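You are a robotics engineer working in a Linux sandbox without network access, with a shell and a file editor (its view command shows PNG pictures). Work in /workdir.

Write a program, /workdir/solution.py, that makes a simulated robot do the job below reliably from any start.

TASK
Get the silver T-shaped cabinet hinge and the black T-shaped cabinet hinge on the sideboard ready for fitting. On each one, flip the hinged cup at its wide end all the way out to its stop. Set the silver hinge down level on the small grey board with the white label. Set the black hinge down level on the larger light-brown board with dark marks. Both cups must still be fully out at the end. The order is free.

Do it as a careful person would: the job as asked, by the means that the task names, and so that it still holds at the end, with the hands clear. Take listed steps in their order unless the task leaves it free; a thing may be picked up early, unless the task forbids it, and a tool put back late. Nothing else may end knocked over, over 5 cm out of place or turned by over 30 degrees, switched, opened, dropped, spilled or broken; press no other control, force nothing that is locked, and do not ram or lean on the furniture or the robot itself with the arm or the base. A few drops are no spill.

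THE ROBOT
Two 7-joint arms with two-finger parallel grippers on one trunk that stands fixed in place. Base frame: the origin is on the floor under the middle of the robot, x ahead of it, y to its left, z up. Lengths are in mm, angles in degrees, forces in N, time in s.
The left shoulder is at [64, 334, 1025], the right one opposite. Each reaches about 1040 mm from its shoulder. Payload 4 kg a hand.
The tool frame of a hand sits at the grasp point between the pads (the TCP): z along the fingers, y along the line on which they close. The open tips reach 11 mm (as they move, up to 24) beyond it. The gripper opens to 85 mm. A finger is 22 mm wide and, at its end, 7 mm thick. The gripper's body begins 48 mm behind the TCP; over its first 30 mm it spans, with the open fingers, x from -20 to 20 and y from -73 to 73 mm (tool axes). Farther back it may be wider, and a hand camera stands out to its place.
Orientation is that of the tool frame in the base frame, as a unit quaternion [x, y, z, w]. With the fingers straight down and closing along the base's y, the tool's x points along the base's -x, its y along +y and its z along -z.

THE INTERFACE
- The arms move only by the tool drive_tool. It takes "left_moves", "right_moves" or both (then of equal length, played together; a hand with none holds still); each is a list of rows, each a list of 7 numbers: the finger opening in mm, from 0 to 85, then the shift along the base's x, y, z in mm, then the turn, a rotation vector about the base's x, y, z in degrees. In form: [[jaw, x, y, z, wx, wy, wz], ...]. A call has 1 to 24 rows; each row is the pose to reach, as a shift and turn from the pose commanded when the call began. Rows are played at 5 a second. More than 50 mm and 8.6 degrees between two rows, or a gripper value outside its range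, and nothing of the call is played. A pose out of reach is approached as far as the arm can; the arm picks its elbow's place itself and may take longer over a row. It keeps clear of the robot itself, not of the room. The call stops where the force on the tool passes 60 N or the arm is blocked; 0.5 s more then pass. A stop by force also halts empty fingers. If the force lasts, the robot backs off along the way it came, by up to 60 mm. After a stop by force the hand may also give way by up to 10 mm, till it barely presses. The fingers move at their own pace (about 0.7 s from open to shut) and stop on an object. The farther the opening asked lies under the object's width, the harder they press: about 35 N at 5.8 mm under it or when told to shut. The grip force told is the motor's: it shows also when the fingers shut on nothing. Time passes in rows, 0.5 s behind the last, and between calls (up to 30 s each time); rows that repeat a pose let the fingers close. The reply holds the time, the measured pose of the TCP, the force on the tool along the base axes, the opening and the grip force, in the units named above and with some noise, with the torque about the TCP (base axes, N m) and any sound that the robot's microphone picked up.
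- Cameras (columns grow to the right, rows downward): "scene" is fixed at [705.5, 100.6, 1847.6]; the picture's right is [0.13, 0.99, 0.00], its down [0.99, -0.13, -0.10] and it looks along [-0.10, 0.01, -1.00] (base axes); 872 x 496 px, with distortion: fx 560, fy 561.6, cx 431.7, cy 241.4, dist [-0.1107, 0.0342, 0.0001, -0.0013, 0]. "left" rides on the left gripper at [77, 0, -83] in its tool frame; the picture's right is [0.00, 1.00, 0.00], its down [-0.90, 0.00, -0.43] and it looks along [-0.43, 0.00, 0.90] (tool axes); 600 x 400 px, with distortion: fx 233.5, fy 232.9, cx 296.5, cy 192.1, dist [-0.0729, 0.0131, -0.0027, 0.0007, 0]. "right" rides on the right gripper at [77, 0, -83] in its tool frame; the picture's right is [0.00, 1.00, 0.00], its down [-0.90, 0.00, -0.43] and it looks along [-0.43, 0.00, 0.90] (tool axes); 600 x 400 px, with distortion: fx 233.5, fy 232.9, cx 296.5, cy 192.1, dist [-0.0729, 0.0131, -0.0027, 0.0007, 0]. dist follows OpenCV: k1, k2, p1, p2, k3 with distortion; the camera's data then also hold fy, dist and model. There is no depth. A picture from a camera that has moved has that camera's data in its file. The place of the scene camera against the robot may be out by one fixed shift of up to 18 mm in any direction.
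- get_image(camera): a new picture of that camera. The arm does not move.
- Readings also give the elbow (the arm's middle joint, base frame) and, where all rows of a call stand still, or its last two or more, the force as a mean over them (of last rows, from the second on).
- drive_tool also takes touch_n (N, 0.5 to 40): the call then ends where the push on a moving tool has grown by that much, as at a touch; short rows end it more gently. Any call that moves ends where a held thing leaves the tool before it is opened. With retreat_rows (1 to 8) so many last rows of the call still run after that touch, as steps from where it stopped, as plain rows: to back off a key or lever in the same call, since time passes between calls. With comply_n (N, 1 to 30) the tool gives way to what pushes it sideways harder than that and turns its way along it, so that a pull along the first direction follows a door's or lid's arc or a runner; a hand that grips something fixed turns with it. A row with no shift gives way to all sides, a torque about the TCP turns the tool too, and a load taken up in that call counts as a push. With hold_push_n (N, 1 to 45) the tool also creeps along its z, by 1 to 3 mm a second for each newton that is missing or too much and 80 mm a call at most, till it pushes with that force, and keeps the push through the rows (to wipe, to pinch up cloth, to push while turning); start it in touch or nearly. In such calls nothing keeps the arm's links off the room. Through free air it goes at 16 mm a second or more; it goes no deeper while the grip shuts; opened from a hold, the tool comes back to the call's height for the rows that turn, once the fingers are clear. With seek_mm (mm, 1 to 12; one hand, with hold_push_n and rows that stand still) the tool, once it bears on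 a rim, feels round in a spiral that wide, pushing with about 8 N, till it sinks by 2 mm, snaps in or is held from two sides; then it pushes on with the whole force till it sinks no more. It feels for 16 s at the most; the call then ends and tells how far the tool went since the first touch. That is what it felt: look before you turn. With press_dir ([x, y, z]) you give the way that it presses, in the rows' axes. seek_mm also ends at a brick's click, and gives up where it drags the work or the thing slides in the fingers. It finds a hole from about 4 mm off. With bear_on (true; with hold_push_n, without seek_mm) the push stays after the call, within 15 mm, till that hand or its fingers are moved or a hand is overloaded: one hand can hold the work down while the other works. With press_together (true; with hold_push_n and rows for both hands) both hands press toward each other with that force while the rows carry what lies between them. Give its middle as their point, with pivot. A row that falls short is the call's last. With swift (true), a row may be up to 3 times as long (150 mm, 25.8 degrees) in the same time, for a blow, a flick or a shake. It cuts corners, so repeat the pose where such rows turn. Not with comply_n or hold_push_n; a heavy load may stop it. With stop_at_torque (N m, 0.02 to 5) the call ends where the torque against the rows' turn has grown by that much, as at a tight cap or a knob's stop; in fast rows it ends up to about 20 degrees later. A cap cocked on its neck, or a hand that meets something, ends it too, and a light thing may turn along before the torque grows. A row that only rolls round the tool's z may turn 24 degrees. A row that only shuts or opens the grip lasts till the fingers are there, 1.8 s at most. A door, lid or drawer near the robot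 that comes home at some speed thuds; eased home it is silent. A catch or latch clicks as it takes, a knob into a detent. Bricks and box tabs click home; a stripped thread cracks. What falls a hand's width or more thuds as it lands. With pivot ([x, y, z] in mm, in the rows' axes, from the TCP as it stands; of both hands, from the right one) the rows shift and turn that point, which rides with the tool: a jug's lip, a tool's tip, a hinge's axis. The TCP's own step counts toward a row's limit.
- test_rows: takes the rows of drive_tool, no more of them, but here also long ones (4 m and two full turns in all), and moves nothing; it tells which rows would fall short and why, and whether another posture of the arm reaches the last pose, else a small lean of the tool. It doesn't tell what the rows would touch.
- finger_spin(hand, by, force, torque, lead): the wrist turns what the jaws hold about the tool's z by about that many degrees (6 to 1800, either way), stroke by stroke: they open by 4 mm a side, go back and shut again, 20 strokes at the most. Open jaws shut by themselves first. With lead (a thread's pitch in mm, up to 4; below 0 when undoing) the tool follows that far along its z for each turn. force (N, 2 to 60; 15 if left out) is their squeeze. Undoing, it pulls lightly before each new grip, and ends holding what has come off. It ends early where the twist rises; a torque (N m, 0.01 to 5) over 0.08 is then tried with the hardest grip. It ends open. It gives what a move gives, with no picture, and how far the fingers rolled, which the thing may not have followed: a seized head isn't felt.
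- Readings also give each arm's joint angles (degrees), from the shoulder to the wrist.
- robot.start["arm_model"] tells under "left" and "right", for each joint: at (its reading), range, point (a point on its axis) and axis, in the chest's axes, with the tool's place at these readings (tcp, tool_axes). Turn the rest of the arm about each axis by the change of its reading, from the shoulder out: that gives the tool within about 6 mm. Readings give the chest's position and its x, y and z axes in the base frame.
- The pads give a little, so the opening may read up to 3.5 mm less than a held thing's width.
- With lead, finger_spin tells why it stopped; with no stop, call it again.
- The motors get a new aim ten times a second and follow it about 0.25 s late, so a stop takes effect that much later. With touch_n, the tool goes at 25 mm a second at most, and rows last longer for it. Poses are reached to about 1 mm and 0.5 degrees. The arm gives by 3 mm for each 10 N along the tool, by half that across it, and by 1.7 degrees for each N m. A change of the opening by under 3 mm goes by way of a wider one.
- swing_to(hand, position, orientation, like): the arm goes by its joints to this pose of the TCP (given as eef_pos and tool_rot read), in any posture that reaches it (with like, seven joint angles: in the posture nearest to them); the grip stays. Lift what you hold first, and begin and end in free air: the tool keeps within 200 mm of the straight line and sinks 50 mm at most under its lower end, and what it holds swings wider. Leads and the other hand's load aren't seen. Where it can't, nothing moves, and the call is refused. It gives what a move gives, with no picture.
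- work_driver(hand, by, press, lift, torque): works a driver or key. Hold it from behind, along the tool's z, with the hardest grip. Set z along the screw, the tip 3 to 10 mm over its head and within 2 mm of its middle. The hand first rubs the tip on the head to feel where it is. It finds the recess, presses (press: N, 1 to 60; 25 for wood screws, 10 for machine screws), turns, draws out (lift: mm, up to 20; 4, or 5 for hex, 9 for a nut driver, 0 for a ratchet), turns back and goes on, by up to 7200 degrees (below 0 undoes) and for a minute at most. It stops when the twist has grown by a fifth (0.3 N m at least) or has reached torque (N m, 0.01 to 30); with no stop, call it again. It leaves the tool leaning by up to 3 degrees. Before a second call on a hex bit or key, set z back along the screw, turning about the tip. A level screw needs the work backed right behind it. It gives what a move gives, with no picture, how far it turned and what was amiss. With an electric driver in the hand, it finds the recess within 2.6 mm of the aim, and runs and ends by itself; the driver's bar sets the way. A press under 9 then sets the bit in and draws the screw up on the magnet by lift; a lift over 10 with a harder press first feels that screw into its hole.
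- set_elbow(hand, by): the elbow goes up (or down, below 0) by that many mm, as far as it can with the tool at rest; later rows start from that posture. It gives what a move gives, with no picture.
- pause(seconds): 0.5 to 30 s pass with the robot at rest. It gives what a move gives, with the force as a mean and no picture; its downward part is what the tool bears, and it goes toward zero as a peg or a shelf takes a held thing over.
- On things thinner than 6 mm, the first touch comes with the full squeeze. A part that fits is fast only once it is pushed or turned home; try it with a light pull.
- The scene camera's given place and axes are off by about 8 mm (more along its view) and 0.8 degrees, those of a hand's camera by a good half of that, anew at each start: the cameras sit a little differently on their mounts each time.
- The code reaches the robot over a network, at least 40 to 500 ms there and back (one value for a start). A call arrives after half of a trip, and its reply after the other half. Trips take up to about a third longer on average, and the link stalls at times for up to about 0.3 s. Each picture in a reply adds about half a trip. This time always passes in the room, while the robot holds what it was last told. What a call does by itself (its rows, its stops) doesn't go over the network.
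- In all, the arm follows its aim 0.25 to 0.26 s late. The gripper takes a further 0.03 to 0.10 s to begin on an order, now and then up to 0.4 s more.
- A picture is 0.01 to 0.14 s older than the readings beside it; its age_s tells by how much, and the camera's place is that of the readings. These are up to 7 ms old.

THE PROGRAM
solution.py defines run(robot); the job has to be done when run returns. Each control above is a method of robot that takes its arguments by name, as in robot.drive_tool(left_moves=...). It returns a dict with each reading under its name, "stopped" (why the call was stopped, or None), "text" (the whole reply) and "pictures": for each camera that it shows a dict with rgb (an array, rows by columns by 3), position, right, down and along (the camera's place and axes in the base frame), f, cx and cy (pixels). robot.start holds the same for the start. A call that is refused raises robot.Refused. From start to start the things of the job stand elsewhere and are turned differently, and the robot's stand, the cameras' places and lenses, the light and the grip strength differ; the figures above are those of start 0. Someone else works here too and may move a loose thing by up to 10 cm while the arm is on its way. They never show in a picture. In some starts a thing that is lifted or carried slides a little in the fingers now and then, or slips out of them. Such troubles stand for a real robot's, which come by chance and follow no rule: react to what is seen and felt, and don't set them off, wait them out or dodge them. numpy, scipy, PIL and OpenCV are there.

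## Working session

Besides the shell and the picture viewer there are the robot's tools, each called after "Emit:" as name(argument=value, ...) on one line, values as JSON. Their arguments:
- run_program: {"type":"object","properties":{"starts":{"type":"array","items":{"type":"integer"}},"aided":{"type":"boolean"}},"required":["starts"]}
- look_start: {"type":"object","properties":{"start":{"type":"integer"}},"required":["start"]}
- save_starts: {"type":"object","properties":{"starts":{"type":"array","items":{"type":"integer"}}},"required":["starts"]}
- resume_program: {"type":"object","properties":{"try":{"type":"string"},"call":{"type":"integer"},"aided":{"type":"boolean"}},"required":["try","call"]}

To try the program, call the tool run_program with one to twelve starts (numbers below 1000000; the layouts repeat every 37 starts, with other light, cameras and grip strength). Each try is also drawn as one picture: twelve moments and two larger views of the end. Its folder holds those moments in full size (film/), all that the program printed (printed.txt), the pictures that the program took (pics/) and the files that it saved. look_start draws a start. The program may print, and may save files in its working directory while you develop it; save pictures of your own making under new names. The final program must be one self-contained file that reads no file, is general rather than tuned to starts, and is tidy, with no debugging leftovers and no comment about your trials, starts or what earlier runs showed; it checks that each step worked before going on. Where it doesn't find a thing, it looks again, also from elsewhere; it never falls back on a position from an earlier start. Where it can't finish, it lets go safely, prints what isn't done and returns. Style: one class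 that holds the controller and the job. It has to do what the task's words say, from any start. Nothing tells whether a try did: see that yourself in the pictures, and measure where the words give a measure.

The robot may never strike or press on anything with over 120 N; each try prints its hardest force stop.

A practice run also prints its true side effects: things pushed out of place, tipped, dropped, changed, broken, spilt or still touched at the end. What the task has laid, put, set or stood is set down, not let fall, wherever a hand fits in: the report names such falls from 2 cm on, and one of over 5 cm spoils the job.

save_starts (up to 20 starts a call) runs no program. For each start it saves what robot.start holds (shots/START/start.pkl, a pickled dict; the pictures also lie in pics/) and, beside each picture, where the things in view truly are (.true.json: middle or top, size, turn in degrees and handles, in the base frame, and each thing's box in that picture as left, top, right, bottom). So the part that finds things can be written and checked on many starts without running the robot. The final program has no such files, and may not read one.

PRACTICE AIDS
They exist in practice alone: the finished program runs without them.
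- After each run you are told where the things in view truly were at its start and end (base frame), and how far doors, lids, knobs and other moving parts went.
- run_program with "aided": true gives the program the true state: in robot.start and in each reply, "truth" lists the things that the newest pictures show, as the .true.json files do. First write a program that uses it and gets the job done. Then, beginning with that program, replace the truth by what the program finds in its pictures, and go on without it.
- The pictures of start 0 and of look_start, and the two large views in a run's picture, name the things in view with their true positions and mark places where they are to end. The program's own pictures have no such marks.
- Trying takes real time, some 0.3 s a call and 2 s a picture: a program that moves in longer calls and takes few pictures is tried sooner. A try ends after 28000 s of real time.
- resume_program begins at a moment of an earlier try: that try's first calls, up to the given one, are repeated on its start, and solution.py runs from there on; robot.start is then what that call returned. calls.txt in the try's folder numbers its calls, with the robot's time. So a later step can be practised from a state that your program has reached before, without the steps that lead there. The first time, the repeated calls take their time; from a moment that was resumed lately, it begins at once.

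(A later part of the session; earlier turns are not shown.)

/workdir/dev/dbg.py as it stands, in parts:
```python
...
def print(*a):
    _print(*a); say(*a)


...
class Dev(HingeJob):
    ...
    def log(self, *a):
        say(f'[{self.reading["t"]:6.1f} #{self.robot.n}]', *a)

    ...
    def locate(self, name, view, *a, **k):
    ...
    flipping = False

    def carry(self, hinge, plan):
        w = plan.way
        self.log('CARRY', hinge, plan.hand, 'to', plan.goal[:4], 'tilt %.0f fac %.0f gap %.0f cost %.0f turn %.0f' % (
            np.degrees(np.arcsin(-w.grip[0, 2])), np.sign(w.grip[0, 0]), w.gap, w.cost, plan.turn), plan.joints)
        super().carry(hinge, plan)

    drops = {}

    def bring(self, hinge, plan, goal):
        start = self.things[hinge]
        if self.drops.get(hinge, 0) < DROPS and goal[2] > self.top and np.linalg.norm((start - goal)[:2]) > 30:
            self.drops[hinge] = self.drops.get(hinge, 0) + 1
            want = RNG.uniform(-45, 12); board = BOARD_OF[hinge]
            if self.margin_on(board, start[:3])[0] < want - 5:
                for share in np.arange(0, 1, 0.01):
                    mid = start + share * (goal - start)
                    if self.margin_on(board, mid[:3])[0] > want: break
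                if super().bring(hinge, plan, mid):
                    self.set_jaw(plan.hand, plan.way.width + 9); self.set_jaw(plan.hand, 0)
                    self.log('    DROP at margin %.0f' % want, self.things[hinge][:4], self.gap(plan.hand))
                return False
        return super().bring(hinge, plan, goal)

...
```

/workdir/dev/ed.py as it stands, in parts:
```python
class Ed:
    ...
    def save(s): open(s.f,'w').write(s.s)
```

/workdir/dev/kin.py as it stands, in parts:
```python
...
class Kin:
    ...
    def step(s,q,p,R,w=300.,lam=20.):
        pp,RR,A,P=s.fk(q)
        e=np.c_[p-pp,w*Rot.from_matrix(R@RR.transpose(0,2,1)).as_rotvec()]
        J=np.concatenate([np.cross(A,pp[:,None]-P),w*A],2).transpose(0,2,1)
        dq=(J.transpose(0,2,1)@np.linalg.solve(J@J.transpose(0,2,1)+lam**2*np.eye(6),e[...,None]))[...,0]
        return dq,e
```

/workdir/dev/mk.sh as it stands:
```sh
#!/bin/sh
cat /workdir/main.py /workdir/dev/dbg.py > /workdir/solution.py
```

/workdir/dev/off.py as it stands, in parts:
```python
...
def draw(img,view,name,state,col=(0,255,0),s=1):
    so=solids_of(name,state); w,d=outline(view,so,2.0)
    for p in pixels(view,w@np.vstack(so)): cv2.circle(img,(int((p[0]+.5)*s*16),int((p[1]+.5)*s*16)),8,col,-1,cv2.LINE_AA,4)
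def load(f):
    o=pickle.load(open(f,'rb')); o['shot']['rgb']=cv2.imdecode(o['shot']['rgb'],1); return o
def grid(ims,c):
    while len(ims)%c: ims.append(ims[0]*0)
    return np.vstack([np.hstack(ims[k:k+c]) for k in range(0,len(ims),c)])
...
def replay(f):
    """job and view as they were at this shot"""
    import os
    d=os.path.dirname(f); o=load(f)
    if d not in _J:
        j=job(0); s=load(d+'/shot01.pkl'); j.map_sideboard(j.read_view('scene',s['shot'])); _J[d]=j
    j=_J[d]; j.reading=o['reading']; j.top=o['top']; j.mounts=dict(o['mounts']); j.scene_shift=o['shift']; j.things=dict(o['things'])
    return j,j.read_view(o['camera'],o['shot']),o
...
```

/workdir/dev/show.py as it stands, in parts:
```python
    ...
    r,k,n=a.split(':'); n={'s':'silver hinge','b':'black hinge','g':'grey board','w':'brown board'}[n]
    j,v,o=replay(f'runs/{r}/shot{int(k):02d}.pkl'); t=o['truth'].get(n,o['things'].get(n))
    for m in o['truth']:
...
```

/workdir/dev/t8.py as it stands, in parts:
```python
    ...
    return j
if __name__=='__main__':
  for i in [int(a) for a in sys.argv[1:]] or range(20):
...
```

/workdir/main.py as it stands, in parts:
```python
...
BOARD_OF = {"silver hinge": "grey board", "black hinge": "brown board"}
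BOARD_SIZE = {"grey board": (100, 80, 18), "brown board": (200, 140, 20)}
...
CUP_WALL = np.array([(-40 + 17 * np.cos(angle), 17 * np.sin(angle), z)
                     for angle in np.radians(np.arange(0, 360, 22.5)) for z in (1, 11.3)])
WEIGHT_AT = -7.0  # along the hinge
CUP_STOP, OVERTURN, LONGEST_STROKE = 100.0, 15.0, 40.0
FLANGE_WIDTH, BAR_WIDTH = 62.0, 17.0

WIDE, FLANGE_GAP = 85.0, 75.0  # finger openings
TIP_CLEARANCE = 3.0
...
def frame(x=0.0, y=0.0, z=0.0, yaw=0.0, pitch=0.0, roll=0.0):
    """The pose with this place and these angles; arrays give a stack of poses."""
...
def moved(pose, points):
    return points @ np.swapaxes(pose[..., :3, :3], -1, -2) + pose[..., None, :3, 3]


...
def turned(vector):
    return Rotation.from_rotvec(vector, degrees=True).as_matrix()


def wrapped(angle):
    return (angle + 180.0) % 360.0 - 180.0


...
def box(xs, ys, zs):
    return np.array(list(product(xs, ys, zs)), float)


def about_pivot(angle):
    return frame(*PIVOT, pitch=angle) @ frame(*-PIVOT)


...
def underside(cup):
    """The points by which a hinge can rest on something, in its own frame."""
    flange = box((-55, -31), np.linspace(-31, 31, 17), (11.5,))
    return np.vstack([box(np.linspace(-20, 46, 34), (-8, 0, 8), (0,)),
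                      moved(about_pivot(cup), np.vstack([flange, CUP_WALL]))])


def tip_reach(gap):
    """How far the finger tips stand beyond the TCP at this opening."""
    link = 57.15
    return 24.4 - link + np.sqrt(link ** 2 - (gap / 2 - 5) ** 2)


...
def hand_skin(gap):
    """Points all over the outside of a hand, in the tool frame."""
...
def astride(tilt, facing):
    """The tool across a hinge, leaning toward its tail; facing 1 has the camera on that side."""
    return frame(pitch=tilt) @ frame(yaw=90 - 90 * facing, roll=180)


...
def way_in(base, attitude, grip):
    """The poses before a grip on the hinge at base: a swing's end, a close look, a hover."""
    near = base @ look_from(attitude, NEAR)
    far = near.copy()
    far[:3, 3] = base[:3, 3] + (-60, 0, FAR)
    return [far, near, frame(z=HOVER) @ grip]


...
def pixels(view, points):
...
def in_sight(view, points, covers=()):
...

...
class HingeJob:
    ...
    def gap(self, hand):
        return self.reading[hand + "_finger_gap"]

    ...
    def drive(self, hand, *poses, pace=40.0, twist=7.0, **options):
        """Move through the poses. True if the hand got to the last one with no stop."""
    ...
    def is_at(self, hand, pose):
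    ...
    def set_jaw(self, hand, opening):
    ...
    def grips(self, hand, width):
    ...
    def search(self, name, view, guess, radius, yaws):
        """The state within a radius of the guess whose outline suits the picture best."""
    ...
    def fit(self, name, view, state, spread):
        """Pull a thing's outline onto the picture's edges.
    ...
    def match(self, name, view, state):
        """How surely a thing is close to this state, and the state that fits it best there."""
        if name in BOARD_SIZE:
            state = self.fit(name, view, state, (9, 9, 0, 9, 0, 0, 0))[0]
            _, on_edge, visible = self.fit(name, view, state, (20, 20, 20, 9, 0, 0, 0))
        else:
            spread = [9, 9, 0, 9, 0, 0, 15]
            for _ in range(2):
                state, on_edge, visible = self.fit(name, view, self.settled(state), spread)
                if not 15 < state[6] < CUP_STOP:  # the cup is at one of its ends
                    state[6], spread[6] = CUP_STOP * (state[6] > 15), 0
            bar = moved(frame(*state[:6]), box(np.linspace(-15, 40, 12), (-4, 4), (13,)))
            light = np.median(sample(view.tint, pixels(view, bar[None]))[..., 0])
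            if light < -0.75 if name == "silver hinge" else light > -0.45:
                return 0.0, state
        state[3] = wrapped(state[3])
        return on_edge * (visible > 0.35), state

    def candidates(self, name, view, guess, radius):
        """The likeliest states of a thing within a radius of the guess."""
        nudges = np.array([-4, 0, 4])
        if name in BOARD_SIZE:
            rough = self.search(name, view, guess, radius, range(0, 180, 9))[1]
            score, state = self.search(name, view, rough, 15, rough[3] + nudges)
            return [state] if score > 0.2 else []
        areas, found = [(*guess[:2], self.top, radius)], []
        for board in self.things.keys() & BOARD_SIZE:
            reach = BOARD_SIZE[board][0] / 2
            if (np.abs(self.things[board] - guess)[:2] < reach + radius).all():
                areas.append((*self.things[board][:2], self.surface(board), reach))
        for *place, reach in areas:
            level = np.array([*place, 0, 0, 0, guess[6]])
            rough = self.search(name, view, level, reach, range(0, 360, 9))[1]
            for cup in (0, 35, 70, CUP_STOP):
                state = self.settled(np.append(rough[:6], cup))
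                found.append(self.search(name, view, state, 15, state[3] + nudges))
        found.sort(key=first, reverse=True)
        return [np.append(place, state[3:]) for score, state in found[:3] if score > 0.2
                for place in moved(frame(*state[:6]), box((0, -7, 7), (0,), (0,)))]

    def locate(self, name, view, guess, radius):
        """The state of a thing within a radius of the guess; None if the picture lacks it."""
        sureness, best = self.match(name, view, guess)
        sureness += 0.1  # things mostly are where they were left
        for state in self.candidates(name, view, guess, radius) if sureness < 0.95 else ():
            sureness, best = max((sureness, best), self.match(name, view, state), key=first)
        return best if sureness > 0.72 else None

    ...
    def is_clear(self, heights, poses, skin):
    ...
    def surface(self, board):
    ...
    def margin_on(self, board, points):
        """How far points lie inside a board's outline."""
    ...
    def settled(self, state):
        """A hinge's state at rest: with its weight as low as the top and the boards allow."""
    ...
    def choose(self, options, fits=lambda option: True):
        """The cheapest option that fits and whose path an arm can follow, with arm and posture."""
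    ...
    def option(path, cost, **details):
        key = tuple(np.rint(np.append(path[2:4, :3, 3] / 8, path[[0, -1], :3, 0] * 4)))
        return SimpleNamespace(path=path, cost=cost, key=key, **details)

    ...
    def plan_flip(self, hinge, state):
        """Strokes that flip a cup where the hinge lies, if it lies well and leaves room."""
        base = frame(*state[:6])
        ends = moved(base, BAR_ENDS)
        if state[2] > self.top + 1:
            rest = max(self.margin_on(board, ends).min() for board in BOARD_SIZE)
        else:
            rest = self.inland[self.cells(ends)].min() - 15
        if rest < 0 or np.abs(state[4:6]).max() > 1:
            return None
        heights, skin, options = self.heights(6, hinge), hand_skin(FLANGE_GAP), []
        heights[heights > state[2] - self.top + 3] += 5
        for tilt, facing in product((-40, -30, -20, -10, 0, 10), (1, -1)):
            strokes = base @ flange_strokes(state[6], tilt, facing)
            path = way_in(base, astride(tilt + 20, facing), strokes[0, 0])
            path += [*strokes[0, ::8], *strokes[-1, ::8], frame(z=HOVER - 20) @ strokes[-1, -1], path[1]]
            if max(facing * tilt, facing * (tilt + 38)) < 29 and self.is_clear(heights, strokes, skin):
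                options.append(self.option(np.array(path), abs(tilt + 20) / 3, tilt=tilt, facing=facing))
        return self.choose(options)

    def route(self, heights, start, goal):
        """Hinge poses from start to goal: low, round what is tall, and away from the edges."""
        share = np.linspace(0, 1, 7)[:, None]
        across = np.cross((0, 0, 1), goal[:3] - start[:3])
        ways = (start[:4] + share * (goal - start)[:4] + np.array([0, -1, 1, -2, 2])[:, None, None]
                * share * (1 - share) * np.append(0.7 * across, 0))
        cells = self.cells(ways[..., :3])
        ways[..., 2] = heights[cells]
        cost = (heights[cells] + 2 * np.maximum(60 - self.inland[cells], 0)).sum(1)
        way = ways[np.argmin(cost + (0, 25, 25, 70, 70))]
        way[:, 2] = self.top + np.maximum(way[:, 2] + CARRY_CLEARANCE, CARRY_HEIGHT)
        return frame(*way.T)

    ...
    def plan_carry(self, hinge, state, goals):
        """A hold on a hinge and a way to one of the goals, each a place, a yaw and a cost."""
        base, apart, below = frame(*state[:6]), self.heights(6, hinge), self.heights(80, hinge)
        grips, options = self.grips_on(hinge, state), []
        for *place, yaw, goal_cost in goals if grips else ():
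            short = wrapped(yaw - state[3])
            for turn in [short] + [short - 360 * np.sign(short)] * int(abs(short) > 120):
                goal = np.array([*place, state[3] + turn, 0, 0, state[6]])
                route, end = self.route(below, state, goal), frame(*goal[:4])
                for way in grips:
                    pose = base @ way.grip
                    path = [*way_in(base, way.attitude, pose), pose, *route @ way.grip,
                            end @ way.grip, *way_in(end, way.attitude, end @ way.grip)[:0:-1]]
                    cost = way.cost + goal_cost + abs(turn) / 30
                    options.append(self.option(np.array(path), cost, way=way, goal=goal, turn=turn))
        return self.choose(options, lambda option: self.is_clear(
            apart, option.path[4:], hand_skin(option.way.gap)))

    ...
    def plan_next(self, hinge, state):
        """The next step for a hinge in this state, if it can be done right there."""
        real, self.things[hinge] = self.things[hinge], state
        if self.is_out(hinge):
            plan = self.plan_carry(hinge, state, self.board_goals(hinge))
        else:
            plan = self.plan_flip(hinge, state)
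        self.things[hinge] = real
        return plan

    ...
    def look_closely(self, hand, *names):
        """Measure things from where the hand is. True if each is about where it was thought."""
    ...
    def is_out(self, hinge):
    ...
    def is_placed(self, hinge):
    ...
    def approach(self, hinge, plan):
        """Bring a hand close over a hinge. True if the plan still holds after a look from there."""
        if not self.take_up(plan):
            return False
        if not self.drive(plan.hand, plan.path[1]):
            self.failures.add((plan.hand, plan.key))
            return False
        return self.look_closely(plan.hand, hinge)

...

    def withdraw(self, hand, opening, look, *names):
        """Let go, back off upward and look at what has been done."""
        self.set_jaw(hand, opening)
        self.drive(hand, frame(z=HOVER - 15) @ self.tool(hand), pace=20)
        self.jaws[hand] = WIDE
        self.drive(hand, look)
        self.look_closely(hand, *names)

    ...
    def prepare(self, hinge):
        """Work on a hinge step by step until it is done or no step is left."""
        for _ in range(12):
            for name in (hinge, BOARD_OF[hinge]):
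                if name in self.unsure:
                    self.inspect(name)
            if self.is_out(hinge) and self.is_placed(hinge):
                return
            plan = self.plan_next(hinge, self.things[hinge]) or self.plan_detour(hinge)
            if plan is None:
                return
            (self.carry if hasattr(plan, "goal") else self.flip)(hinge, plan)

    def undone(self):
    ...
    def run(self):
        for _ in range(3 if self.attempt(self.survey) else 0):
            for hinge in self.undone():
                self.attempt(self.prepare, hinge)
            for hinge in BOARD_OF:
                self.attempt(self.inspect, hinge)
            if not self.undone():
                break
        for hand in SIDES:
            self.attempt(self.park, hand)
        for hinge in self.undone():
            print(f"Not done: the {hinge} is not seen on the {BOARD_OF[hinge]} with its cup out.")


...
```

View /workdir/v.png

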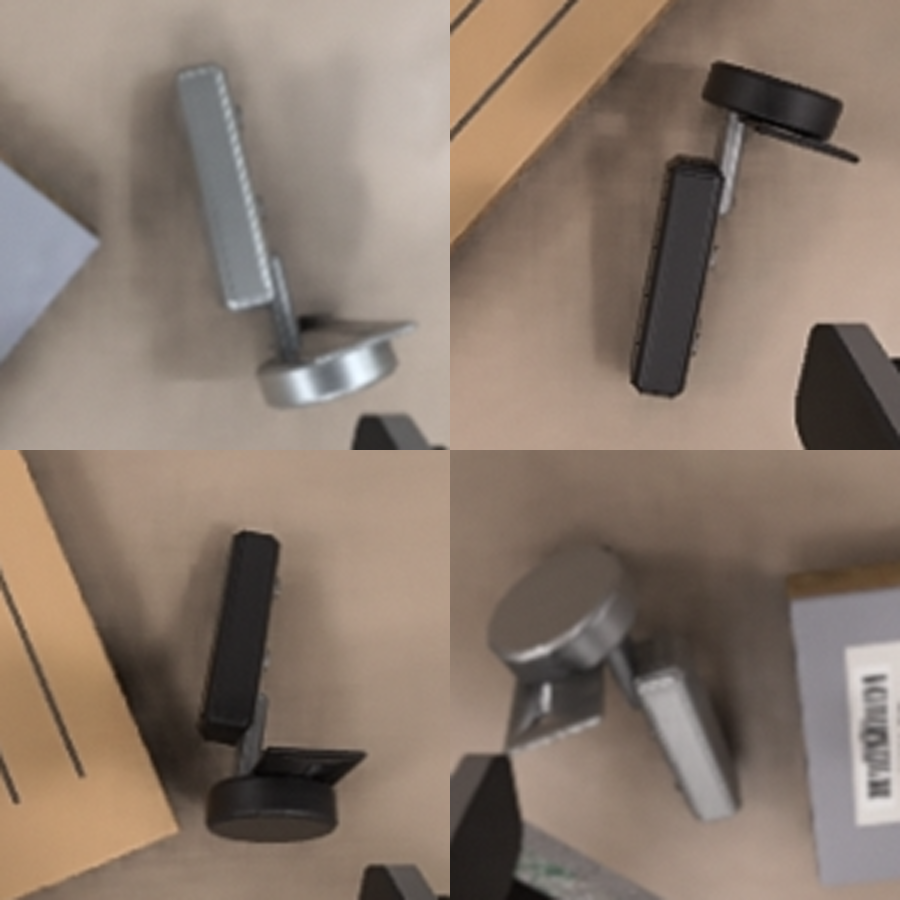

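```bash
cd /workdir && cp main.py dev/main_v2.py && cat > /tmp/e1.py <<'E'
import sys; sys.path.insert(0,'/workdir')
from dev.ed import Ed
e=Ed()
e.rep("WEIGHT_AT = -7.0  # along the hinge\n","CENTRE_OF_MASS = np.array([-7.0, 0.0, 14.0])\n")
e.cut("def underside(cup):","def tip_reach",'''def supports(cup):
    """The points by which a hinge can rest on something, in its own frame."""
    flange = box((-55, -31), np.linspace(-31, 31, 17), (11.5,))
    return np.vstack([box(np.linspace(-20, 46, 34), (-8, 0, 8), (0, 13)),
                      moved(about_pivot(cup), np.vstack([flange, CUP_WALL]))])


''')
e.cut("    def settled(self, state):","    # Planning",'''    def settled(self, state):
        """A hinge's state at rest: with its weight as low as the top and the boards allow."""
        points = np.vstack([supports(state[6]), CENTRE_OF_MASS])
        pose = frame(*state[:4], 0, 90 * round(state[5] / 90))
        floor = np.full(len(points), self.top)
        for board in self.things.keys() & BOARD_SIZE:
            floor[self.margin_on(board, moved(frame(*state[:6]), points)) > 2.5] = self.surface(board)
        for _ in range(3):
            places = moved(pose, points)
            plane = np.c_[places[:, :2] - state[:2], np.ones(len(points))]
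            *slopes, lift = linprog(plane[-1], -plane, places[:, 2] - floor, bounds=(None, None)).x
            pose[:3, :3] = turned(np.cross((*np.degrees(np.arctan(slopes)), 0), (0, 0, 1))) @ pose[:3, :3]
            pose[2, 3] += lift
        _, pitch, roll = Rotation.from_matrix(pose[:3, :3]).as_euler("ZYX", degrees=True)
        return np.array([*pose[:3, 3], state[3], pitch, roll, state[6]])

''')
e.save()
E
python3 /tmp/e1.py; cat > dev/t15.py <<'E'
from dev.off import *
ims=[]
for r,k,side in (('13',10,-90),('14',20,90),('15',24,90),('16',10,90)):
    j,v,o=replay(f'runs/011_start{r}/shot{k:02d}.pkl')
    for n,t in o['truth'].items():
        if n in BOARD_OF and t[4]>60:
            best=None
            for side in (90,-90):
                s=j.settled(np.r_[t[:4],0,side,100])
                c=t[:3]+frame(yaw=t[3])[:3,:3]@(13,0,7)
                s[:2]+=(c-moved(frame(*s[:6]),np.array([13,0,7.]))[0])[:2]
                q,f=j.match(n,v,s); print(r,k,n,s,q,f-s, moved(frame(*s[:6]),np.array([13,0,7.]))[0,2])
                if best is None or q>best[0]: best=(q,s,f)
            S=3; img=cv2.resize(o['shot']['rgb'][...,::-1],None,fx=S,fy=S,interpolation=cv2.INTER_CUBIC)
            draw(img,v,n,best[1],(0,255,0),S); draw(img,v,n,best[2],(0,0,255),S)
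            c=(pixels(v,t[None,:3]+(0,0,15))[0]*S).astype(int); h=230
            ims.append(cv2.copyMakeBorder(img,900,900,900,900,0)[c[1]+900-h:c[1]+900+h,c[0]+900-h:c[0]+900+h])
cv2.imwrite('v.png',grid(ims,2))
E
OMP_NUM_THREADS=1 python3 -m dev.t15
```

```text
13 10 silver hinge [568.74  80.24 940.63 -52.    15.65  87.17 100.  ] 0.9207920792079208 [ 0.28  1.75  0.08 -0.24  0.11  0.6  -2.61] 937.4524156954134
13 10 silver hinge [557.73  71.63 940.63 -52.    15.65 -87.17 100.  ] 0.6067415730337079 [-2.44 -0.24  0.    0.54  0.    0.    0.  ] 937.4524156954134
14 20 black hinge [684.37  98.66 924.3  139.     0.    32.11 100.  ] 0.7543859649122807 [  0.44   2.41  -4.25  -3.84  -0.   -32.11  -3.11] 930.2301091302327
14 20 black hinge [691.1  107.   940.15 139.    15.65 -87.17 100.  ] 0.7362637362637363 [ 2.05  2.01  0.06 -0.82  0.07 -0.4  -1.27] 936.9768211495959
15 24 black hinge [623.73 -76.95 940.44 -21.    15.65  87.17 100.  ] 0.776595744680851 [-1.17  2.86  0.09  1.17  0.12  0.69 -2.22] 937.2710987551856
15 24 black hinge [620.51 -83.12 924.68 -21.     3.58   0.63 100.  ] 0.5688073394495413 [-0.2   2.28 -1.24 -1.72 -3.58 22.16  0.  ] 930.8563299362618
16 10 silver hinge [ 536.17 -194.14  940.77 -127.     15.65   87.17  100.  ] 0.8 [ 0.35 -0.5   0.   -0.24  0.    0.    0.  ] 937.5919104647157
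16 10 silver hinge [ 525.01 -185.72  940.77 -127.     15.65  -87.17  100.  ] 0.4126984126984127 [-1.42  0.23  0.   -2.65  0.   -0.    0.  ] 937.5919104647157
```

View /workdir/v.png

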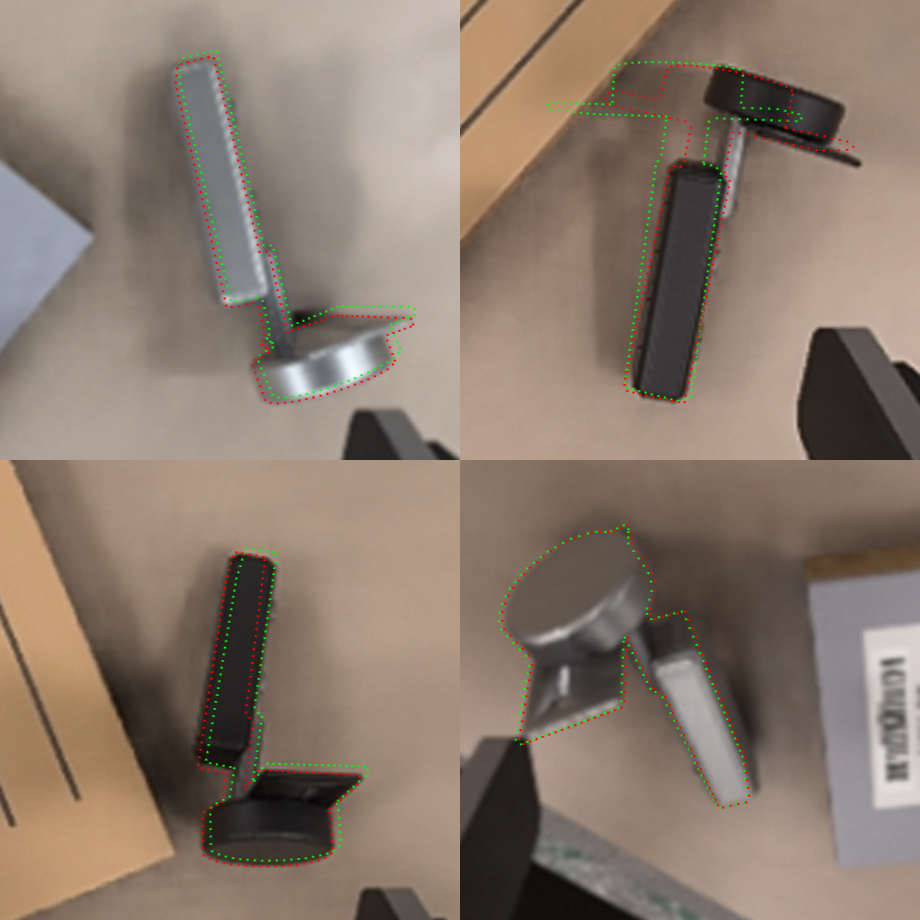

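```bash
cd /workdir && cat > /tmp/e1.py <<'E'
import sys; sys.path.insert(0,'/workdir')
from dev.ed import Ed
e=Ed()
e.rep('''        parts = [box((-19, 45), (-8, 8), (4, 13.3)), box((-36, -7), (-5.5, 5.5), (12, 16)),
                 moved(swing, CUP_WALL), moved(swing, flange)]
''','''        bar = np.vstack([box((-19, 45), (-8, 8), (4, 13.3)), box((-19, 45), (-6, 6), (0.5,))])
        link = box((-36, -7), (-5.5, 5.5), (12, 16))
        parts = [bar, link, moved(swing, CUP_WALL), moved(swing, flange)]
''')
e.save()
E
python3 /tmp/e1.py; OMP_NUM_THREADS=1 python3 -m dev.t15
```

```text
13 10 silver hinge [568.74  80.24 940.63 -52.    15.65  87.17 100.  ] 0.8725490196078431 [-0.65  1.12  0.12  0.24  0.15  0.85 -3.73] 937.4524156954134
13 10 silver hinge [557.73  71.63 940.63 -52.    15.65 -87.17 100.  ] 0.4673913043478261 [-2.12  0.23 -0.    3.63  0.    0.    0.  ] 937.4524156954134
14 20 black hinge [684.37  98.66 924.3  139.     0.    32.11 100.  ] 0.7543859649122807 [  0.44   2.41  -4.25  -3.84  -0.   -32.11  -3.11] 930.2301091302327
14 20 black hinge [691.1  107.   940.15 139.    15.65 -87.17 100.  ] 0.946236559139785 [ 0.13  0.73  0.    0.83  0.   -0.    0.  ] 936.9768211495959
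15 24 black hinge [623.73 -76.95 940.44 -21.    15.65  87.17 100.  ] 0.96875 [-1.14  0.72  0.   -1.28  0.   -0.    0.  ] 937.2710987551856
15 24 black hinge [620.51 -83.12 924.68 -21.     3.58   0.63 100.  ] 0.5555555555555556 [-0.17  2.36 -1.24 -1.75 -3.58 22.16  0.  ] 930.8563299362618
16 10 silver hinge [ 536.17 -194.14  940.77 -127.     15.65   87.17  100.  ] 0.7816091954022989 [ 0.58 -0.45  0.   -0.11 -0.   -0.    0.  ] 937.5919104647157
16 10 silver hinge [ 525.01 -185.72  940.77 -127.     15.65  -87.17  100.  ] 0.48484848484848486 [ 0.78 -0.11  0.   -1.2   0.   -0.    0.  ] 937.5919104647157
```

View /workdir/v.png

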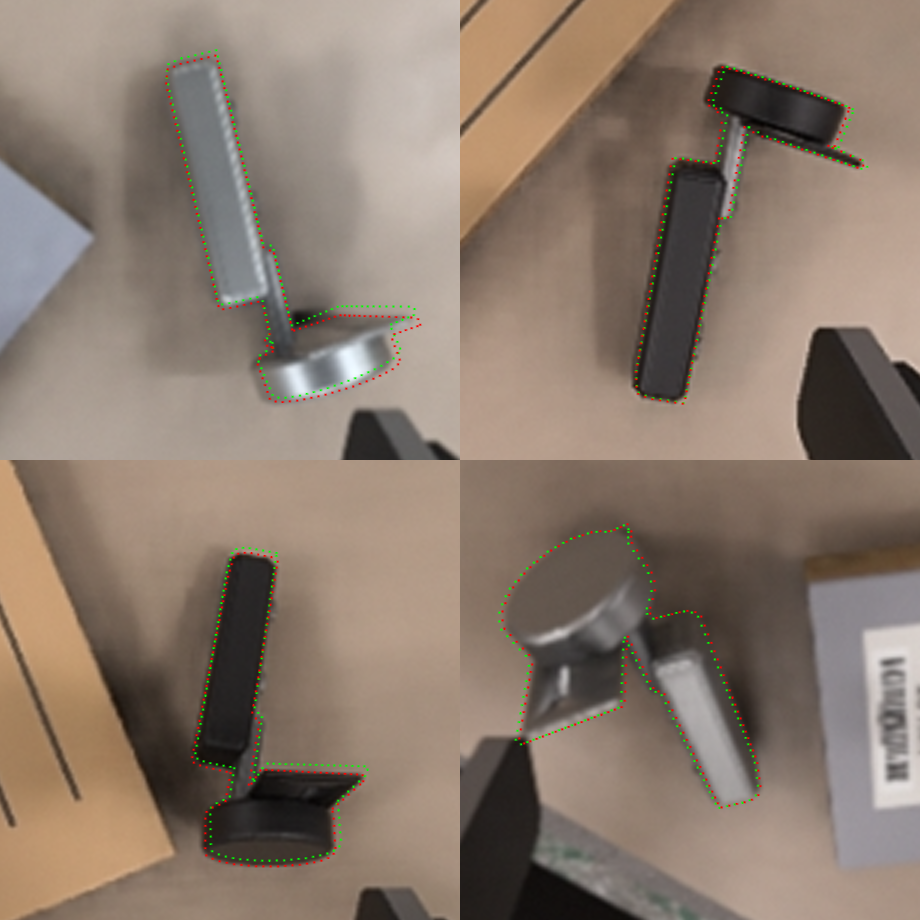

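```bash
cd /workdir && cat > /tmp/e1.py <<'E'
import sys; sys.path.insert(0,'/workdir')
from dev.ed import Ed
e=Ed()
e.rep("box(np.linspace(-15, 40, 12), (-4, 4), (13,)))","box(np.linspace(-15, 40, 12), (-3, 3), (11,)))")
e.rep('''    def candidates(self, name, view, guess, radius):
        """The likeliest states of a thing within a radius of the guess."""
''','''    def candidates(self, name, view, guess, radius, side):
        """The likeliest states of a thing near the guess: upright (0) or on a side (1, -1)."""
''')
e.rep('''            level = np.array([*place, 0, 0, 0, guess[6]])
            rough = self.search(name, view, level, reach, range(0, 360, 9))[1]
''','''            start = np.array([*place, 0, 0, 90 * side, guess[6]]) + abs(side) * PROPPED
            rough = self.search(name, view, start, reach, range(0, 360, 9))[1]
''')
e.rep('''        for state in self.candidates(name, view, guess, radius) if sureness < 0.95 else ():
            sureness, best = max((sureness, best), self.match(name, view, state), key=first)
''','''        for side in (0, 1, -1) if guess[6] > 30 else (0,):
            if sureness < (0.88 if side else 0.95):
                matches = [self.match(name, view, state)
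                           for state in self.candidates(name, view, guess, radius, side)]
                sureness, best = max([(sureness, best), *matches], key=first)
''')
e.rep("CUP_STOP, OVERTURN,","PROPPED = np.array([0, 0, 20, 0, 16, 0, 0])  # on its side, a hinge is propped up by its flange\nCUP_STOP, OVERTURN,")
e.rep("WIDE, FLANGE_GAP = 85.0, 75.0","WIDE, FLANGE_GAP, TIPPING_GAP = 85.0, 75.0, 50.0")
e.rep('''        key = tuple(np.rint(np.append(path[2:4, :3, 3] / 8, path[[0, -1], :3, 0] * 4)))
''','''        key = tuple(np.rint(np.append(path[3, :3, 3] / 8, path[3, :3, 0] * 6)))
''')
e.rep("abs(tilt + 20) / 3, tilt=tilt, facing=facing))","abs(tilt + 20) / 3, step=self.flip,\n                                           tilt=tilt, facing=facing))")
e.rep("cost, way=way, goal=goal, turn=turn))","cost, step=self.carry,\n                                               way=way, goal=goal, turn=turn))")
e.rep('''    def route(self, heights''','''    def plan_tip(self, hinge, state):
        """A push on the top of the flange that tips a hinge from its side onto its underside."""
        base = frame(*(state - PROPPED)[:4])
        heights, options = self.heights(6, hinge), []
        for tilt, facing in product((0, 20, -20, 40, -40, 52, -52), (1, -1)):
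            tips = frame(-22, np.sign(state[5]) * np.array([-26, 22]), 44)
            push = base @ tips @ astride(tilt, facing) @ frame(z=-tip_reach(TIPPING_GAP))
            path = way_in(base, astride(tilt, facing), push[0])
            if facing * tilt < 20 and self.is_clear(heights, push, hand_skin(TIPPING_GAP)):
                options.append(self.option(np.array([*path, *push, path[1]]), abs(tilt) / 4, step=self.tip))
        return self.choose(options)

    def route(self, heights''')
e.rep('''        if self.is_out(hinge):
            plan = self.plan_carry''','''        if abs(state[5]) > 60:
            plan = self.plan_tip(hinge, state)
        elif self.is_out(hinge):
            plan = self.plan_carry''')
e.cut("        if not self.drive(plan.hand, plan.path[1]):","    def withdraw",'''        if self.drive(plan.hand, plan.path[1]):
            unmoved = self.look_closely(plan.hand, hinge)
            if hinge not in self.unsure:
                return unmoved
        self.failures.add((plan.hand, plan.key))
        return False

    def grasp(self, plan, pose, width):
        """Feel the way down to a pose and close the fingers. True if they hold that width."""
        self.drive(plan.hand, pose, pace=5, touch_n=5)
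        if self.is_at(plan.hand, pose):
            self.set_jaw(plan.hand, 0)
            if self.grips(plan.hand, width):
                return True
        self.failures.add((plan.hand, plan.key))
        return False

''')
e.rep('''    def bring(self, hinge''','''    def tip(self, hinge, plan):
        planned = self.things[hinge]
        if not self.approach(hinge, plan):
            return
        change = frame(*self.things[hinge][:4]) @ np.linalg.inv(frame(*planned[:4]))
        hover, start, end, look = change @ plan.path[2:]
        self.jaws[plan.hand] = TIPPING_GAP
        if self.drive(plan.hand, hover) and self.drive(plan.hand, start, end, pace=4, touch_n=5):
            self.things[hinge] = self.settled(self.things[hinge] * (1, 1, 1, 1, 0, 0, 1))
        self.failures.add((plan.hand, plan.key))
        self.withdraw(plan.hand, TIPPING_GAP, look, hinge)

    def bring(self, hinge''')
e.rep('''            (self.carry if hasattr(plan, "goal") else self.flip)(hinge, plan)''','''            plan.step(hinge, plan)''')
e.rep('''            if not self.undone():
                break
''','''            if not self.undone():
                break
            self.failures.clear()
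''')
e.save()
e=Ed('/workdir/dev/dbg.py')
e.rep('''    drops = {}
''','''    def tip(self, hinge, plan):
        self.log('TIP', hinge, plan.hand, plan.cost, plan.joints); super().tip(hinge, plan)

    drops = {}
''')
e.save()
E
python3 /tmp/e1.py; cat > dev/t16.py <<'E'
from dev.off import *
import glob,multiprocessing as mp
def f(p):
    o=load(p); out=[]
    for n in BOARD_OF:
        t=o['truth'].get(n)
        if t is None or t[4]<3 or n not in o['things'] or o['reading'].get(o['camera']+'_finger_gap',85)<60: continue
        j,v,o=replay(p)
        if np.linalg.norm(v.eye-t[:3])>380 and o['camera']!='scene': continue
        if not in_sight(v,t[None,:3])[0]: continue
        sc=[]; m=j.match
        def match(*a):
            r=m(*a); sc.append(r[0]); return r
        j.match=match; t0=time.time()
        r=j.locate(n,v,j.things[n],130); del j.match
        e=None
        if r is not None:
            c=t[:3]+frame(yaw=t[3])[:3,:3]@(13,0,7); P=frame(*r[:6])
            e=np.r_[moved(P,np.array([13,0,7.]))[0]-c,wrapped(r[3]-t[3]),np.degrees(np.arccos(P[2,2]))-t[4],r[6]-t[6]].round()
        out.append(f"{p[5:-4].replace('_start',' ').replace('/shot',':')} {o['camera'][0]} {n[0]} tilt {t[4]:.0f} sure {max(sc):.2f} {e} {time.time()-t0:.1f}s")
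    return out
if __name__=='__main__':
    with mp.Pool(2) as p:
        for r in p.imap(f,sorted(sum([glob.glob(a) for a in sys.argv[1:]],[]))):
            for l in r: print(l)
E
OMP_NUM_THREADS=1 OPENBLAS_NUM_THREADS=1 python3 -m dev.t16 'runs/011_start1[35678]/shot[012]*.pkl' 'runs/011_start14/shot2[0-2].pkl' 'runs/011_start18/shot3*.pkl'
```

```text
011 13:10 l s tilt 88 sure 0.84 [-1.  1.  0. -1. -0. -0.] 16.5s
011 13:11 l s tilt 88 sure 0.92 [-2.  2.  1. -0.  6.  2.] 10.6s
011 13:12 l s tilt 88 sure 0.96 [-2.  0.  0. -1. -0.  1.] 11.8s
011 13:13 s s tilt 88 sure 0.97 [-4.  2.  0. -0.  1. -4.] 9.1s
011 13:14 l s tilt 88 sure 0.98 [-1.  2.  0.  0. -1.  2.] 10.6s
011 13:15 l s tilt 88 sure 0.88 [  0.  -1.   0.  -0.   1. -10.] 15.3s
011 13:18 r s tilt 88 sure 0.85 [ 0. -1.  0. -2. -1.  2.] 15.5s
011 13:19 r s tilt 88 sure 0.71 None 13.9s
011 13:20 l s tilt 88 sure 0.94 [-1.  1.  0. -0. -1.  2.] 9.9s
011 13:21 l s tilt 88 sure 0.92 [-1.  0.  0. -1. -1.  2.] 10.1s
011 13:22 l s tilt 88 sure 0.97 [-0.  1.  0.  1. -0. -0.] 8.1s
011 13:27 l s tilt 88 sure 0.96 [-1.  1.  0. -1. -1.  2.] 9.0s
011 13:28 l s tilt 88 sure 0.88 [ -0.   2.   1.   1.   5. -18.] 13.9s
011 13:29 s s tilt 88 sure 0.80 [ -6.   2.  -9.   7. -88.   2.] 4.1s
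011 14:20 l b tilt 87 sure 0.96 [ 0.  1. -0.  1.  0.  0.] 13.5s
011 14:21 l b tilt 87 sure 0.94 [ 0.  0. -0.  1.  0.  0.] 13.3s
011 14:22 l b tilt 87 sure 0.92 [ 1. -0. -0.  0.  0.  0.] 4.6s
011 15:24 r b tilt 88 sure 0.97 [-1.  1.  0. -1. -1.  1.] 9.3s
011 15:25 r b tilt 88 sure 0.98 [-1.  0.  0. -1. -1.  1.] 10.2s
011 15:26 r b tilt 88 sure 0.99 [-1. -0.  0. -2. -1.  1.] 9.2s
011 15:27 s b tilt 88 sure 0.99 [-2.  3.  0. -2. -1.  1.] 8.6s
011 15:28 r b tilt 88 sure 0.96 [-1.  0.  0. -1. -0.  0.] 10.6s
011 15:29 r b tilt 88 sure 0.79 [ -1.   1.  -9.  -2. -79.   1.] 4.0s
011 16:10 r s tilt 87 sure 0.82 [ 1. -0.  1. -0.  0.  0.] 15.1s
011 16:11 r s tilt 87 sure 0.89 [-0. -0.  1.  0.  4.  0.] 9.8s
011 16:12 r s tilt 87 sure 0.92 [-1. -0.  1. -1.  0.  0.] 10.3s
011 16:13 s s tilt 87 sure 0.87 [-4. -0.  1.  1.  0.  0.] 15.2s
011 16:14 r s tilt 87 sure 0.99 [-0. -1.  1.  1.  0.  0.] 11.2s
011 16:15 r s tilt 87 sure 0.91 [-2. -2.  1.  0.  2. -6.] 10.3s
011 16:21 r b tilt 9 sure 0.97 [-1.  0. -1.  2. -9. -0.] 5.2s
011 16:22 r b tilt 9 sure 0.97 [-1.  0. -1.  2. -9. -1.] 0.2s
011 16:25 r s tilt 87 sure 0.85 [ 0. -1.  1.  0.  3. -0.] 14.9s
011 16:26 r s tilt 87 sure 0.97 [-0.  0.  1.  0.  0.  0.] 8.9s
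011 16:28 r s tilt 87 sure 0.90 [ 0. -0.  1. -1.  0.  0.] 9.1s
011 16:29 r s tilt 87 sure 0.93 [-0. -1.  1.  0.  3.  0.] 9.9s
011 17:12 r s tilt 24 sure 0.91 [ 1. -1. -2.  1. -1.  0.] 0.3s
011 17:13 r s tilt 24 sure 0.94 [ 1. -2. -2.  0.  0.  0.] 0.2s
011 17:21 r b tilt 11 sure 0.98 [ 1. -1. -1.  1. -2.  0.] 6.0s
011 17:22 r b tilt 11 sure 0.94 [-0. -0. -1.  0. -2. -1.] 0.2s
011 17:23 r b tilt 10 sure 0.97 [ 1. -0. -1.  0. -2.  1.] 6.3s
011 17:24 r b tilt 10 sure 0.97 [-0.  0. -1. -0. -2. -0.] 0.2s
011 18:09 l s tilt 29 sure 0.75 [  3.  -7. -10.   2. -29. -29.] 15.4s
011 18:10 l s tilt 29 sure 0.75 [ -1.  -7. -10.  -0. -29. -24.] 17.8s
011 18:11 l s tilt 27 sure 0.82 [  3.  -3.  -1.   0.   1. -11.] 18.0s
011 18:12 l s tilt 27 sure 0.76 [ 2. -0. -1.  0. -4. -1.] 17.0s
011 18:13 l s tilt 27 sure 0.79 [ 2. -0. -1.  1. -5. -1.] 14.5s
011 18:14 l s tilt 27 sure 0.83 [-0.  0. -2.  1. -3.  0.] 12.9s
011 18:15 l s tilt 27 sure 0.81 [ 0. -1. -2. -5. -7.  0.] 4.1s
011 18:16 l s tilt 27 sure 0.75 [-4.  3. -2. -2. -7.  0.] 13.3s
011 18:21 r s tilt 27 sure 0.73 [ 3.  3. -2.  9. -7.  0.] 14.4s
011 18:22 r s tilt 27 sure 0.73 [ 2.  3. -2.  7. -7.  0.] 16.6s
011 18:24 r s tilt 27 sure 0.65 [-0. -1. -2. -3. -7.  0.] 14.1s
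011 18:25 r s tilt 27 sure 0.89 [-1.  0. -2.  0. -4.  0.] 5.8s
011 18:26 r s tilt 27 sure 0.78 [-1.  1. -2.  5. -7.  0.] 12.1s
011 18:27 l s tilt 27 sure 0.73 [-2.  3. -2. -2. -7.  0.] 12.1s
011 18:30 r s tilt 6 sure 0.90 [-0. -1. -1. -0. -0.  0.] 15.5s
011 18:31 r s tilt 6 sure 0.81 [ 0.  0.  2. -2. 29.  0.] 15.6s
011 18:32 r s tilt 6 sure 0.86 [ -3.  -3.   8.   2. 155. -59.] 13.1s
011 18:33 r s tilt 6 sure 0.79 [ 0. -0.  2. -2. 29.  0.] 13.3s
011 18:34 r s tilt 6 sure 0.88 [ -3.  -3.   7.   2. 155. -60.] 9.9s
011 18:35 r s tilt 6 sure 0.79 [ 1. -0.  2. -2. 29.  0.] 12.9s
011 18:36 r s tilt 6 sure 0.80 [ 0.  0.  2. -3. 29.  0.] 15.3s
011 18:37 r s tilt 6 sure 0.84 [-2. -3.  2. -2.  0.  0.] 16.4s
011 18:38 r s tilt 6 sure 0.86 [ -3.  -4.   8.   2. 155. -59.] 14.9s
011 18:39 r s tilt 6 sure 0.77 [ 1.  0.  2. -1. 29.  0.] 16.2s
```

```bash
cd /workdir && cat > /tmp/e1.py <<'E'
import sys; sys.path.insert(0,'/workdir')
from dev.ed import Ed
e=Ed()
e.cut("    def settled(self, state):","    # Planning",'''    def settled(self, state):
        """A hinge's state at rest: with its weight as low as the top and the boards allow."""
        points, floor = supports(state[6]), self.top
        for board in self.things.keys() & BOARD_SIZE:
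            over = self.margin_on(board, moved(frame(*state[:6]), points)) > 2.5
            floor = np.where(over, self.surface(board), floor)
        attitude, lift = frame(roll=90 * round(state[5] / 90)), 0.0
        weight = (*moved(attitude, CENTRE_OF_MASS)[0, :2], 1)
        for _ in range(2):
            x, y, z = moved(attitude, points).T
            *slopes, lift = linprog(weight, -np.c_[x, y, np.ones(len(x))], z - floor, bounds=(None, None)).x
            pitch, roll = np.degrees(np.arctan(slopes)) * (-1, 1)
            attitude = frame(pitch=pitch, roll=roll) @ attitude
        _, pitch, roll = Rotation.from_matrix(attitude[:3, :3]).as_euler("ZYX", degrees=True)
        return np.array([*state[:2], lift, state[3], pitch, roll, state[6]])

''')
e.save()
E
python3 /tmp/e1.py; cat > dev/t17.py <<'E'
from dev.off import *
ims=[]
for a in sys.argv[1:]:
    r,k,n=a.split(':'); n={'s':'silver hinge','b':'black hinge'}[n]
    j,v,o=replay(f'runs/{r}/shot{int(k):02d}.pkl'); t=o['truth'][n]
    c=t[:3]+frame(yaw=t[3])[:3,:3]@(13,0,7)
    s=np.r_[t[:4],0,0,t[6]]
    for _ in range(3):
        s=j.settled(s); s[:2]+=(c-moved(frame(*s[:6]),np.array([13,0,7.]))[0])[:2]
    f,q,_=j.fit(n,v,s,(9,9,5,9,12,12,0)); f,q,_=j.fit(n,v,f,(9,9,5,9,12,12,0))
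    m=j.match(n,v,s)
    print(a,'true tilt',t[4],'z',c[2],'\n  settled',s,'z %.1f'%moved(frame(*s[:6]),np.array([13,0,7.]))[0,2],'\n  match %.2f'%m[0],m[1],'\n  free %.2f'%q,f,moved(frame(*f[:6]),np.array([13,0,7.]))[0]-c)
    S=3; img=cv2.resize(o['shot']['rgb'][...,::-1],None,fx=S,fy=S,interpolation=cv2.INTER_CUBIC)
    draw(img,v,n,s,(0,255,0),S); draw(img,v,n,f,(0,0,255),S)
    c=(pixels(v,t[None,:3]+(0,0,15))[0]*S).astype(int); h=220
    ims.append(cv2.copyMakeBorder(img,900,900,900,900,0)[c[1]+900-h:c[1]+900+h,c[0]+900-h:c[0]+900+h])
cv2.imwrite('v.png',grid(ims,3))
E
OMP_NUM_THREADS=1 python3 -m dev.t17 011_start18:9:s 011_start18:16:s 011_start18:24:s 011_start18:30:s 011_start18:32:s 011_start17:12:s
```

```text
011_start18:9:s true tilt 29.0 z 936.0 
  settled [827.51  91.78 919.15 -65.     0.     0.    99.8 ] z 926.1 
  match 0.66 [826.87  93.41 919.15 -68.6    0.     0.    94.95] 
  free 0.82 [831.8   89.21 908.75 -65.55  -4.35  11.55  99.8 ] [  2.67  -2.7  -19.43]
011_start18:16:s true tilt 27.0 z 939.0 
  settled [835.07  79.6  926.47 -57.   -19.63   4.53 100.  ] z 937.4 
  match 0.47 [833.93  81.16 919.15 -61.49   0.     0.   100.  ] 
  free 0.95 [835.27  82.31 926.93 -52.61 -10.46  19.41 100.  ] [ 0.46  0.69 -3.22]
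011_start18:24:s true tilt 27.0 z 939.0 
  settled [835.07  79.6  926.47 -57.   -19.63   4.53 100.  ] z 937.4 
  match 0.64 [835.44  78.47 926.47 -59.92 -19.63   4.53 100.  ] 
  free 0.81 [835.7   98.63 912.31 -50.66  -6.61  18.35 100.  ] [  1.7   16.83 -18.59]
011_start18:30:s true tilt 6.0 z 928.0 
  settled [ 824.85   60.18  922.62 -131.      4.31    0.    100.  ] z 928.6 
  match 0.86 [ 822.44   58.72  922.62 -129.07    4.31    0.    100.  ] 
  free 0.93 [ 832.7    66.81  909.62 -128.97   12.07    5.04  100.  ] [  7.31   6.18 -14.28]
011_start18:32:s true tilt 6.0 z 928.0 
  settled [ 824.85   60.18  922.62 -131.      4.31    0.    100.  ] z 928.6 
  match 0.86 [ 821.87   57.91  922.62 -129.38    4.31    0.    100.  ] 
  free 0.97 [ 840.79   76.95  899.26 -130.67   14.64    8.64  100.  ] [ 14.65  16.77 -25.33]
011_start17:12:s true tilt 24.0 z 943.0 
  settled [ 597.47 -119.74  929.62 -114.    -22.42    5.92   99.6 ] z 941.0 
  match 0.90 [ 597.94 -120.96  929.59 -112.82  -22.49    5.94  100.  ] 
  free 0.91 [ 598.43 -119.96  928.23 -112.75  -18.88    6.19   99.6 ] [ 0.85 -0.94 -3.98]
```

View /workdir/v.png

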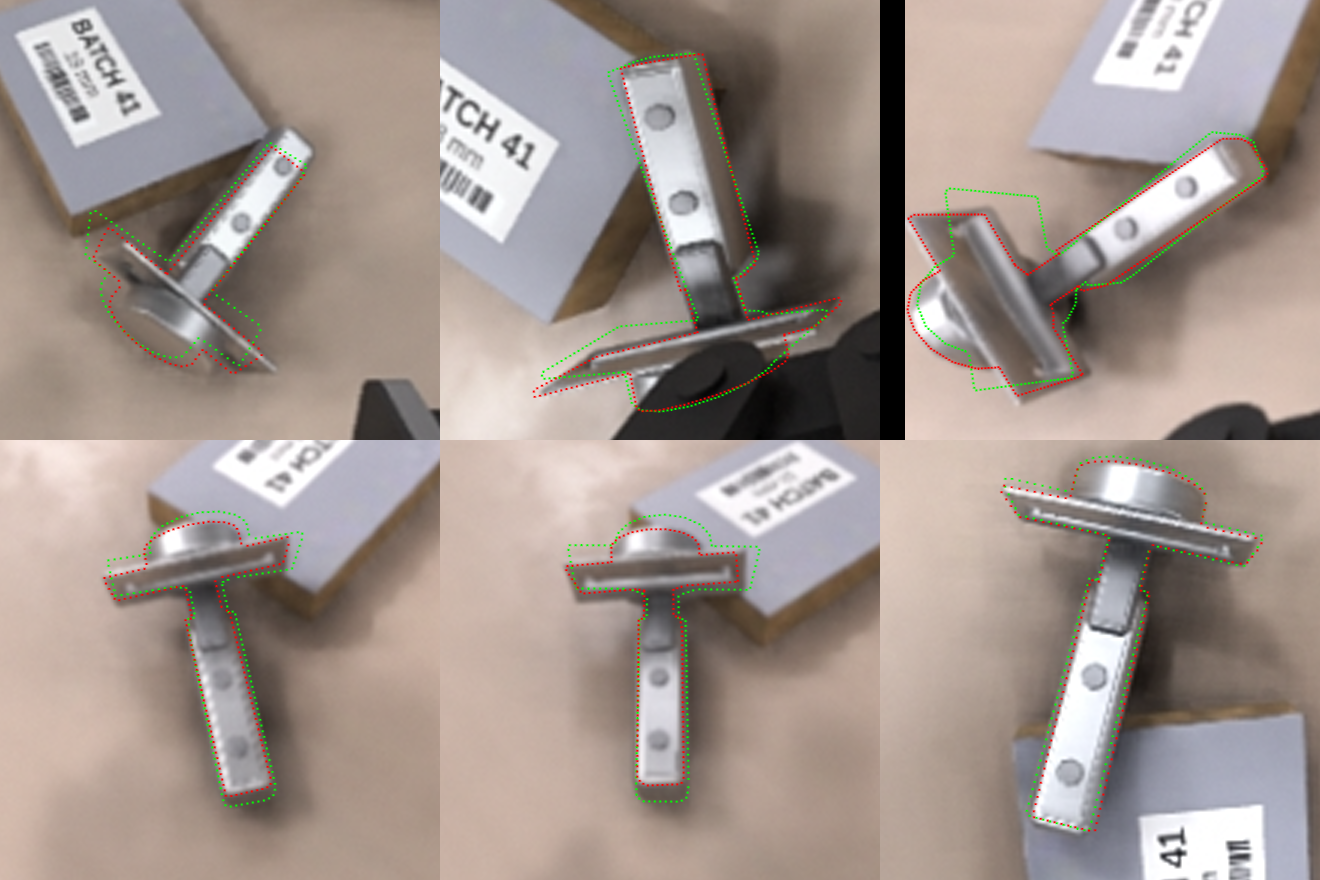

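```bash
cd /workdir && cat > /tmp/e1.py <<'E'
import sys; sys.path.insert(0,'/workdir')
from dev.ed import Ed
e=Ed()
e.rep('''        return hinge in self.at_stop and self.things[hinge][6] > CUP_STOP - 10
''','''        """Whether a cup was pressed to its stop and, once on its board, is seen to be there."""
        fallen_back = self.is_placed(hinge) and self.things[hinge][6] < CUP_STOP - 10
        return hinge in self.at_stop and not fallen_back
''')
e.rep('''        self.withdraw(hand, FLANGE_GAP, plan.path[-1], hinge)
''','''        self.withdraw(hand, FLANGE_GAP, plan.path[-1], hinge)
        if self.things[hinge][6] < CUP_STOP - 10:
            self.at_stop.discard(hinge)
''')
e.save()
E
python3 /tmp/e1.py; sed -n '/def is_out/,/def approach/p' main.py; time OMP_NUM_THREADS=1 OPENBLAS_NUM_THREADS=1 python3 -m dev.ev ln sb 'runs/009_*/shot*.pkl' 'runs/010_*/shot*.pkl'
```

```text
    def is_out(self, hinge):
        """Whether a cup was pressed to its stop and, once on its board, is seen to be there."""
        fallen_back = self.is_placed(hinge) and self.things[hinge][6] < CUP_STOP - 10
        return hinge in self.at_stop and not fallen_back

    def is_placed(self, hinge):
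        state, board = self.things[hinge], BOARD_OF[hinge]
        off_middle = np.linalg.norm((state - self.things[board])[:2])
        return bool(off_middle < 0.24 * BOARD_SIZE[board][1] and np.abs(state[4:6]).max() < 1
                    and abs(state[2] - self.surface(board)) < 3)

    def approach(self, hinge, plan):multiprocessing.pool.RemoteTraceback: 
"""
Traceback (most recent call last):
  File "/workdir/dev/ev.py", line 36, in cases
    g=b+(0,0,18,rng.integers(18)*20,0,0,100); r=j.locate('silver hinge',v,g,130)
                                                ~~~~~~~~^^^^^^^^^^^^^^^^^^^^^^^^
  File "/workdir/dev/ev.py", line 46, in locate
    self.sureness=0; return _lo(self,*a,**k)
                            ~~~^^^^^^^^^^^^^
  File "/workdir/main.py", line 716, in locate
    for state in self.candidates(name, view, guess, radius, side)]
                 ~~~~~~~~~~~~~~~^^^^^^^^^^^^^^^^^^^^^^^^^^^^^^^^^
  File "/workdir/main.py", line 703, in candidates
    state = self.settled(np.append(rough[:6], cup))
  File "/workdir/main.py", line 807, in settled
    *slopes, lift = linprog(weight, -np.c_[x, y, np.ones(len(x))], z - floor, bounds=(None, None)).x
    ^^^^^^^^^^^^^
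TypeError: cannot unpack non-iterable NoneType object
"""

The above exception was the direct cause of the following exception:

Traceback (most recent call last):
  File "/workdir/dev/ev.py", line 49, in <module>
    with mp.Pool(2) as p: R=sum(p.map(cases,fs,chunksize=4),[])
                                ~~~~~^^^^^^^^^^^^^^^^^^^^^^
TypeError: cannot unpack non-iterable NoneType object

real	3m12.218s
user	5m39.590s
sys	0m33.027s
```

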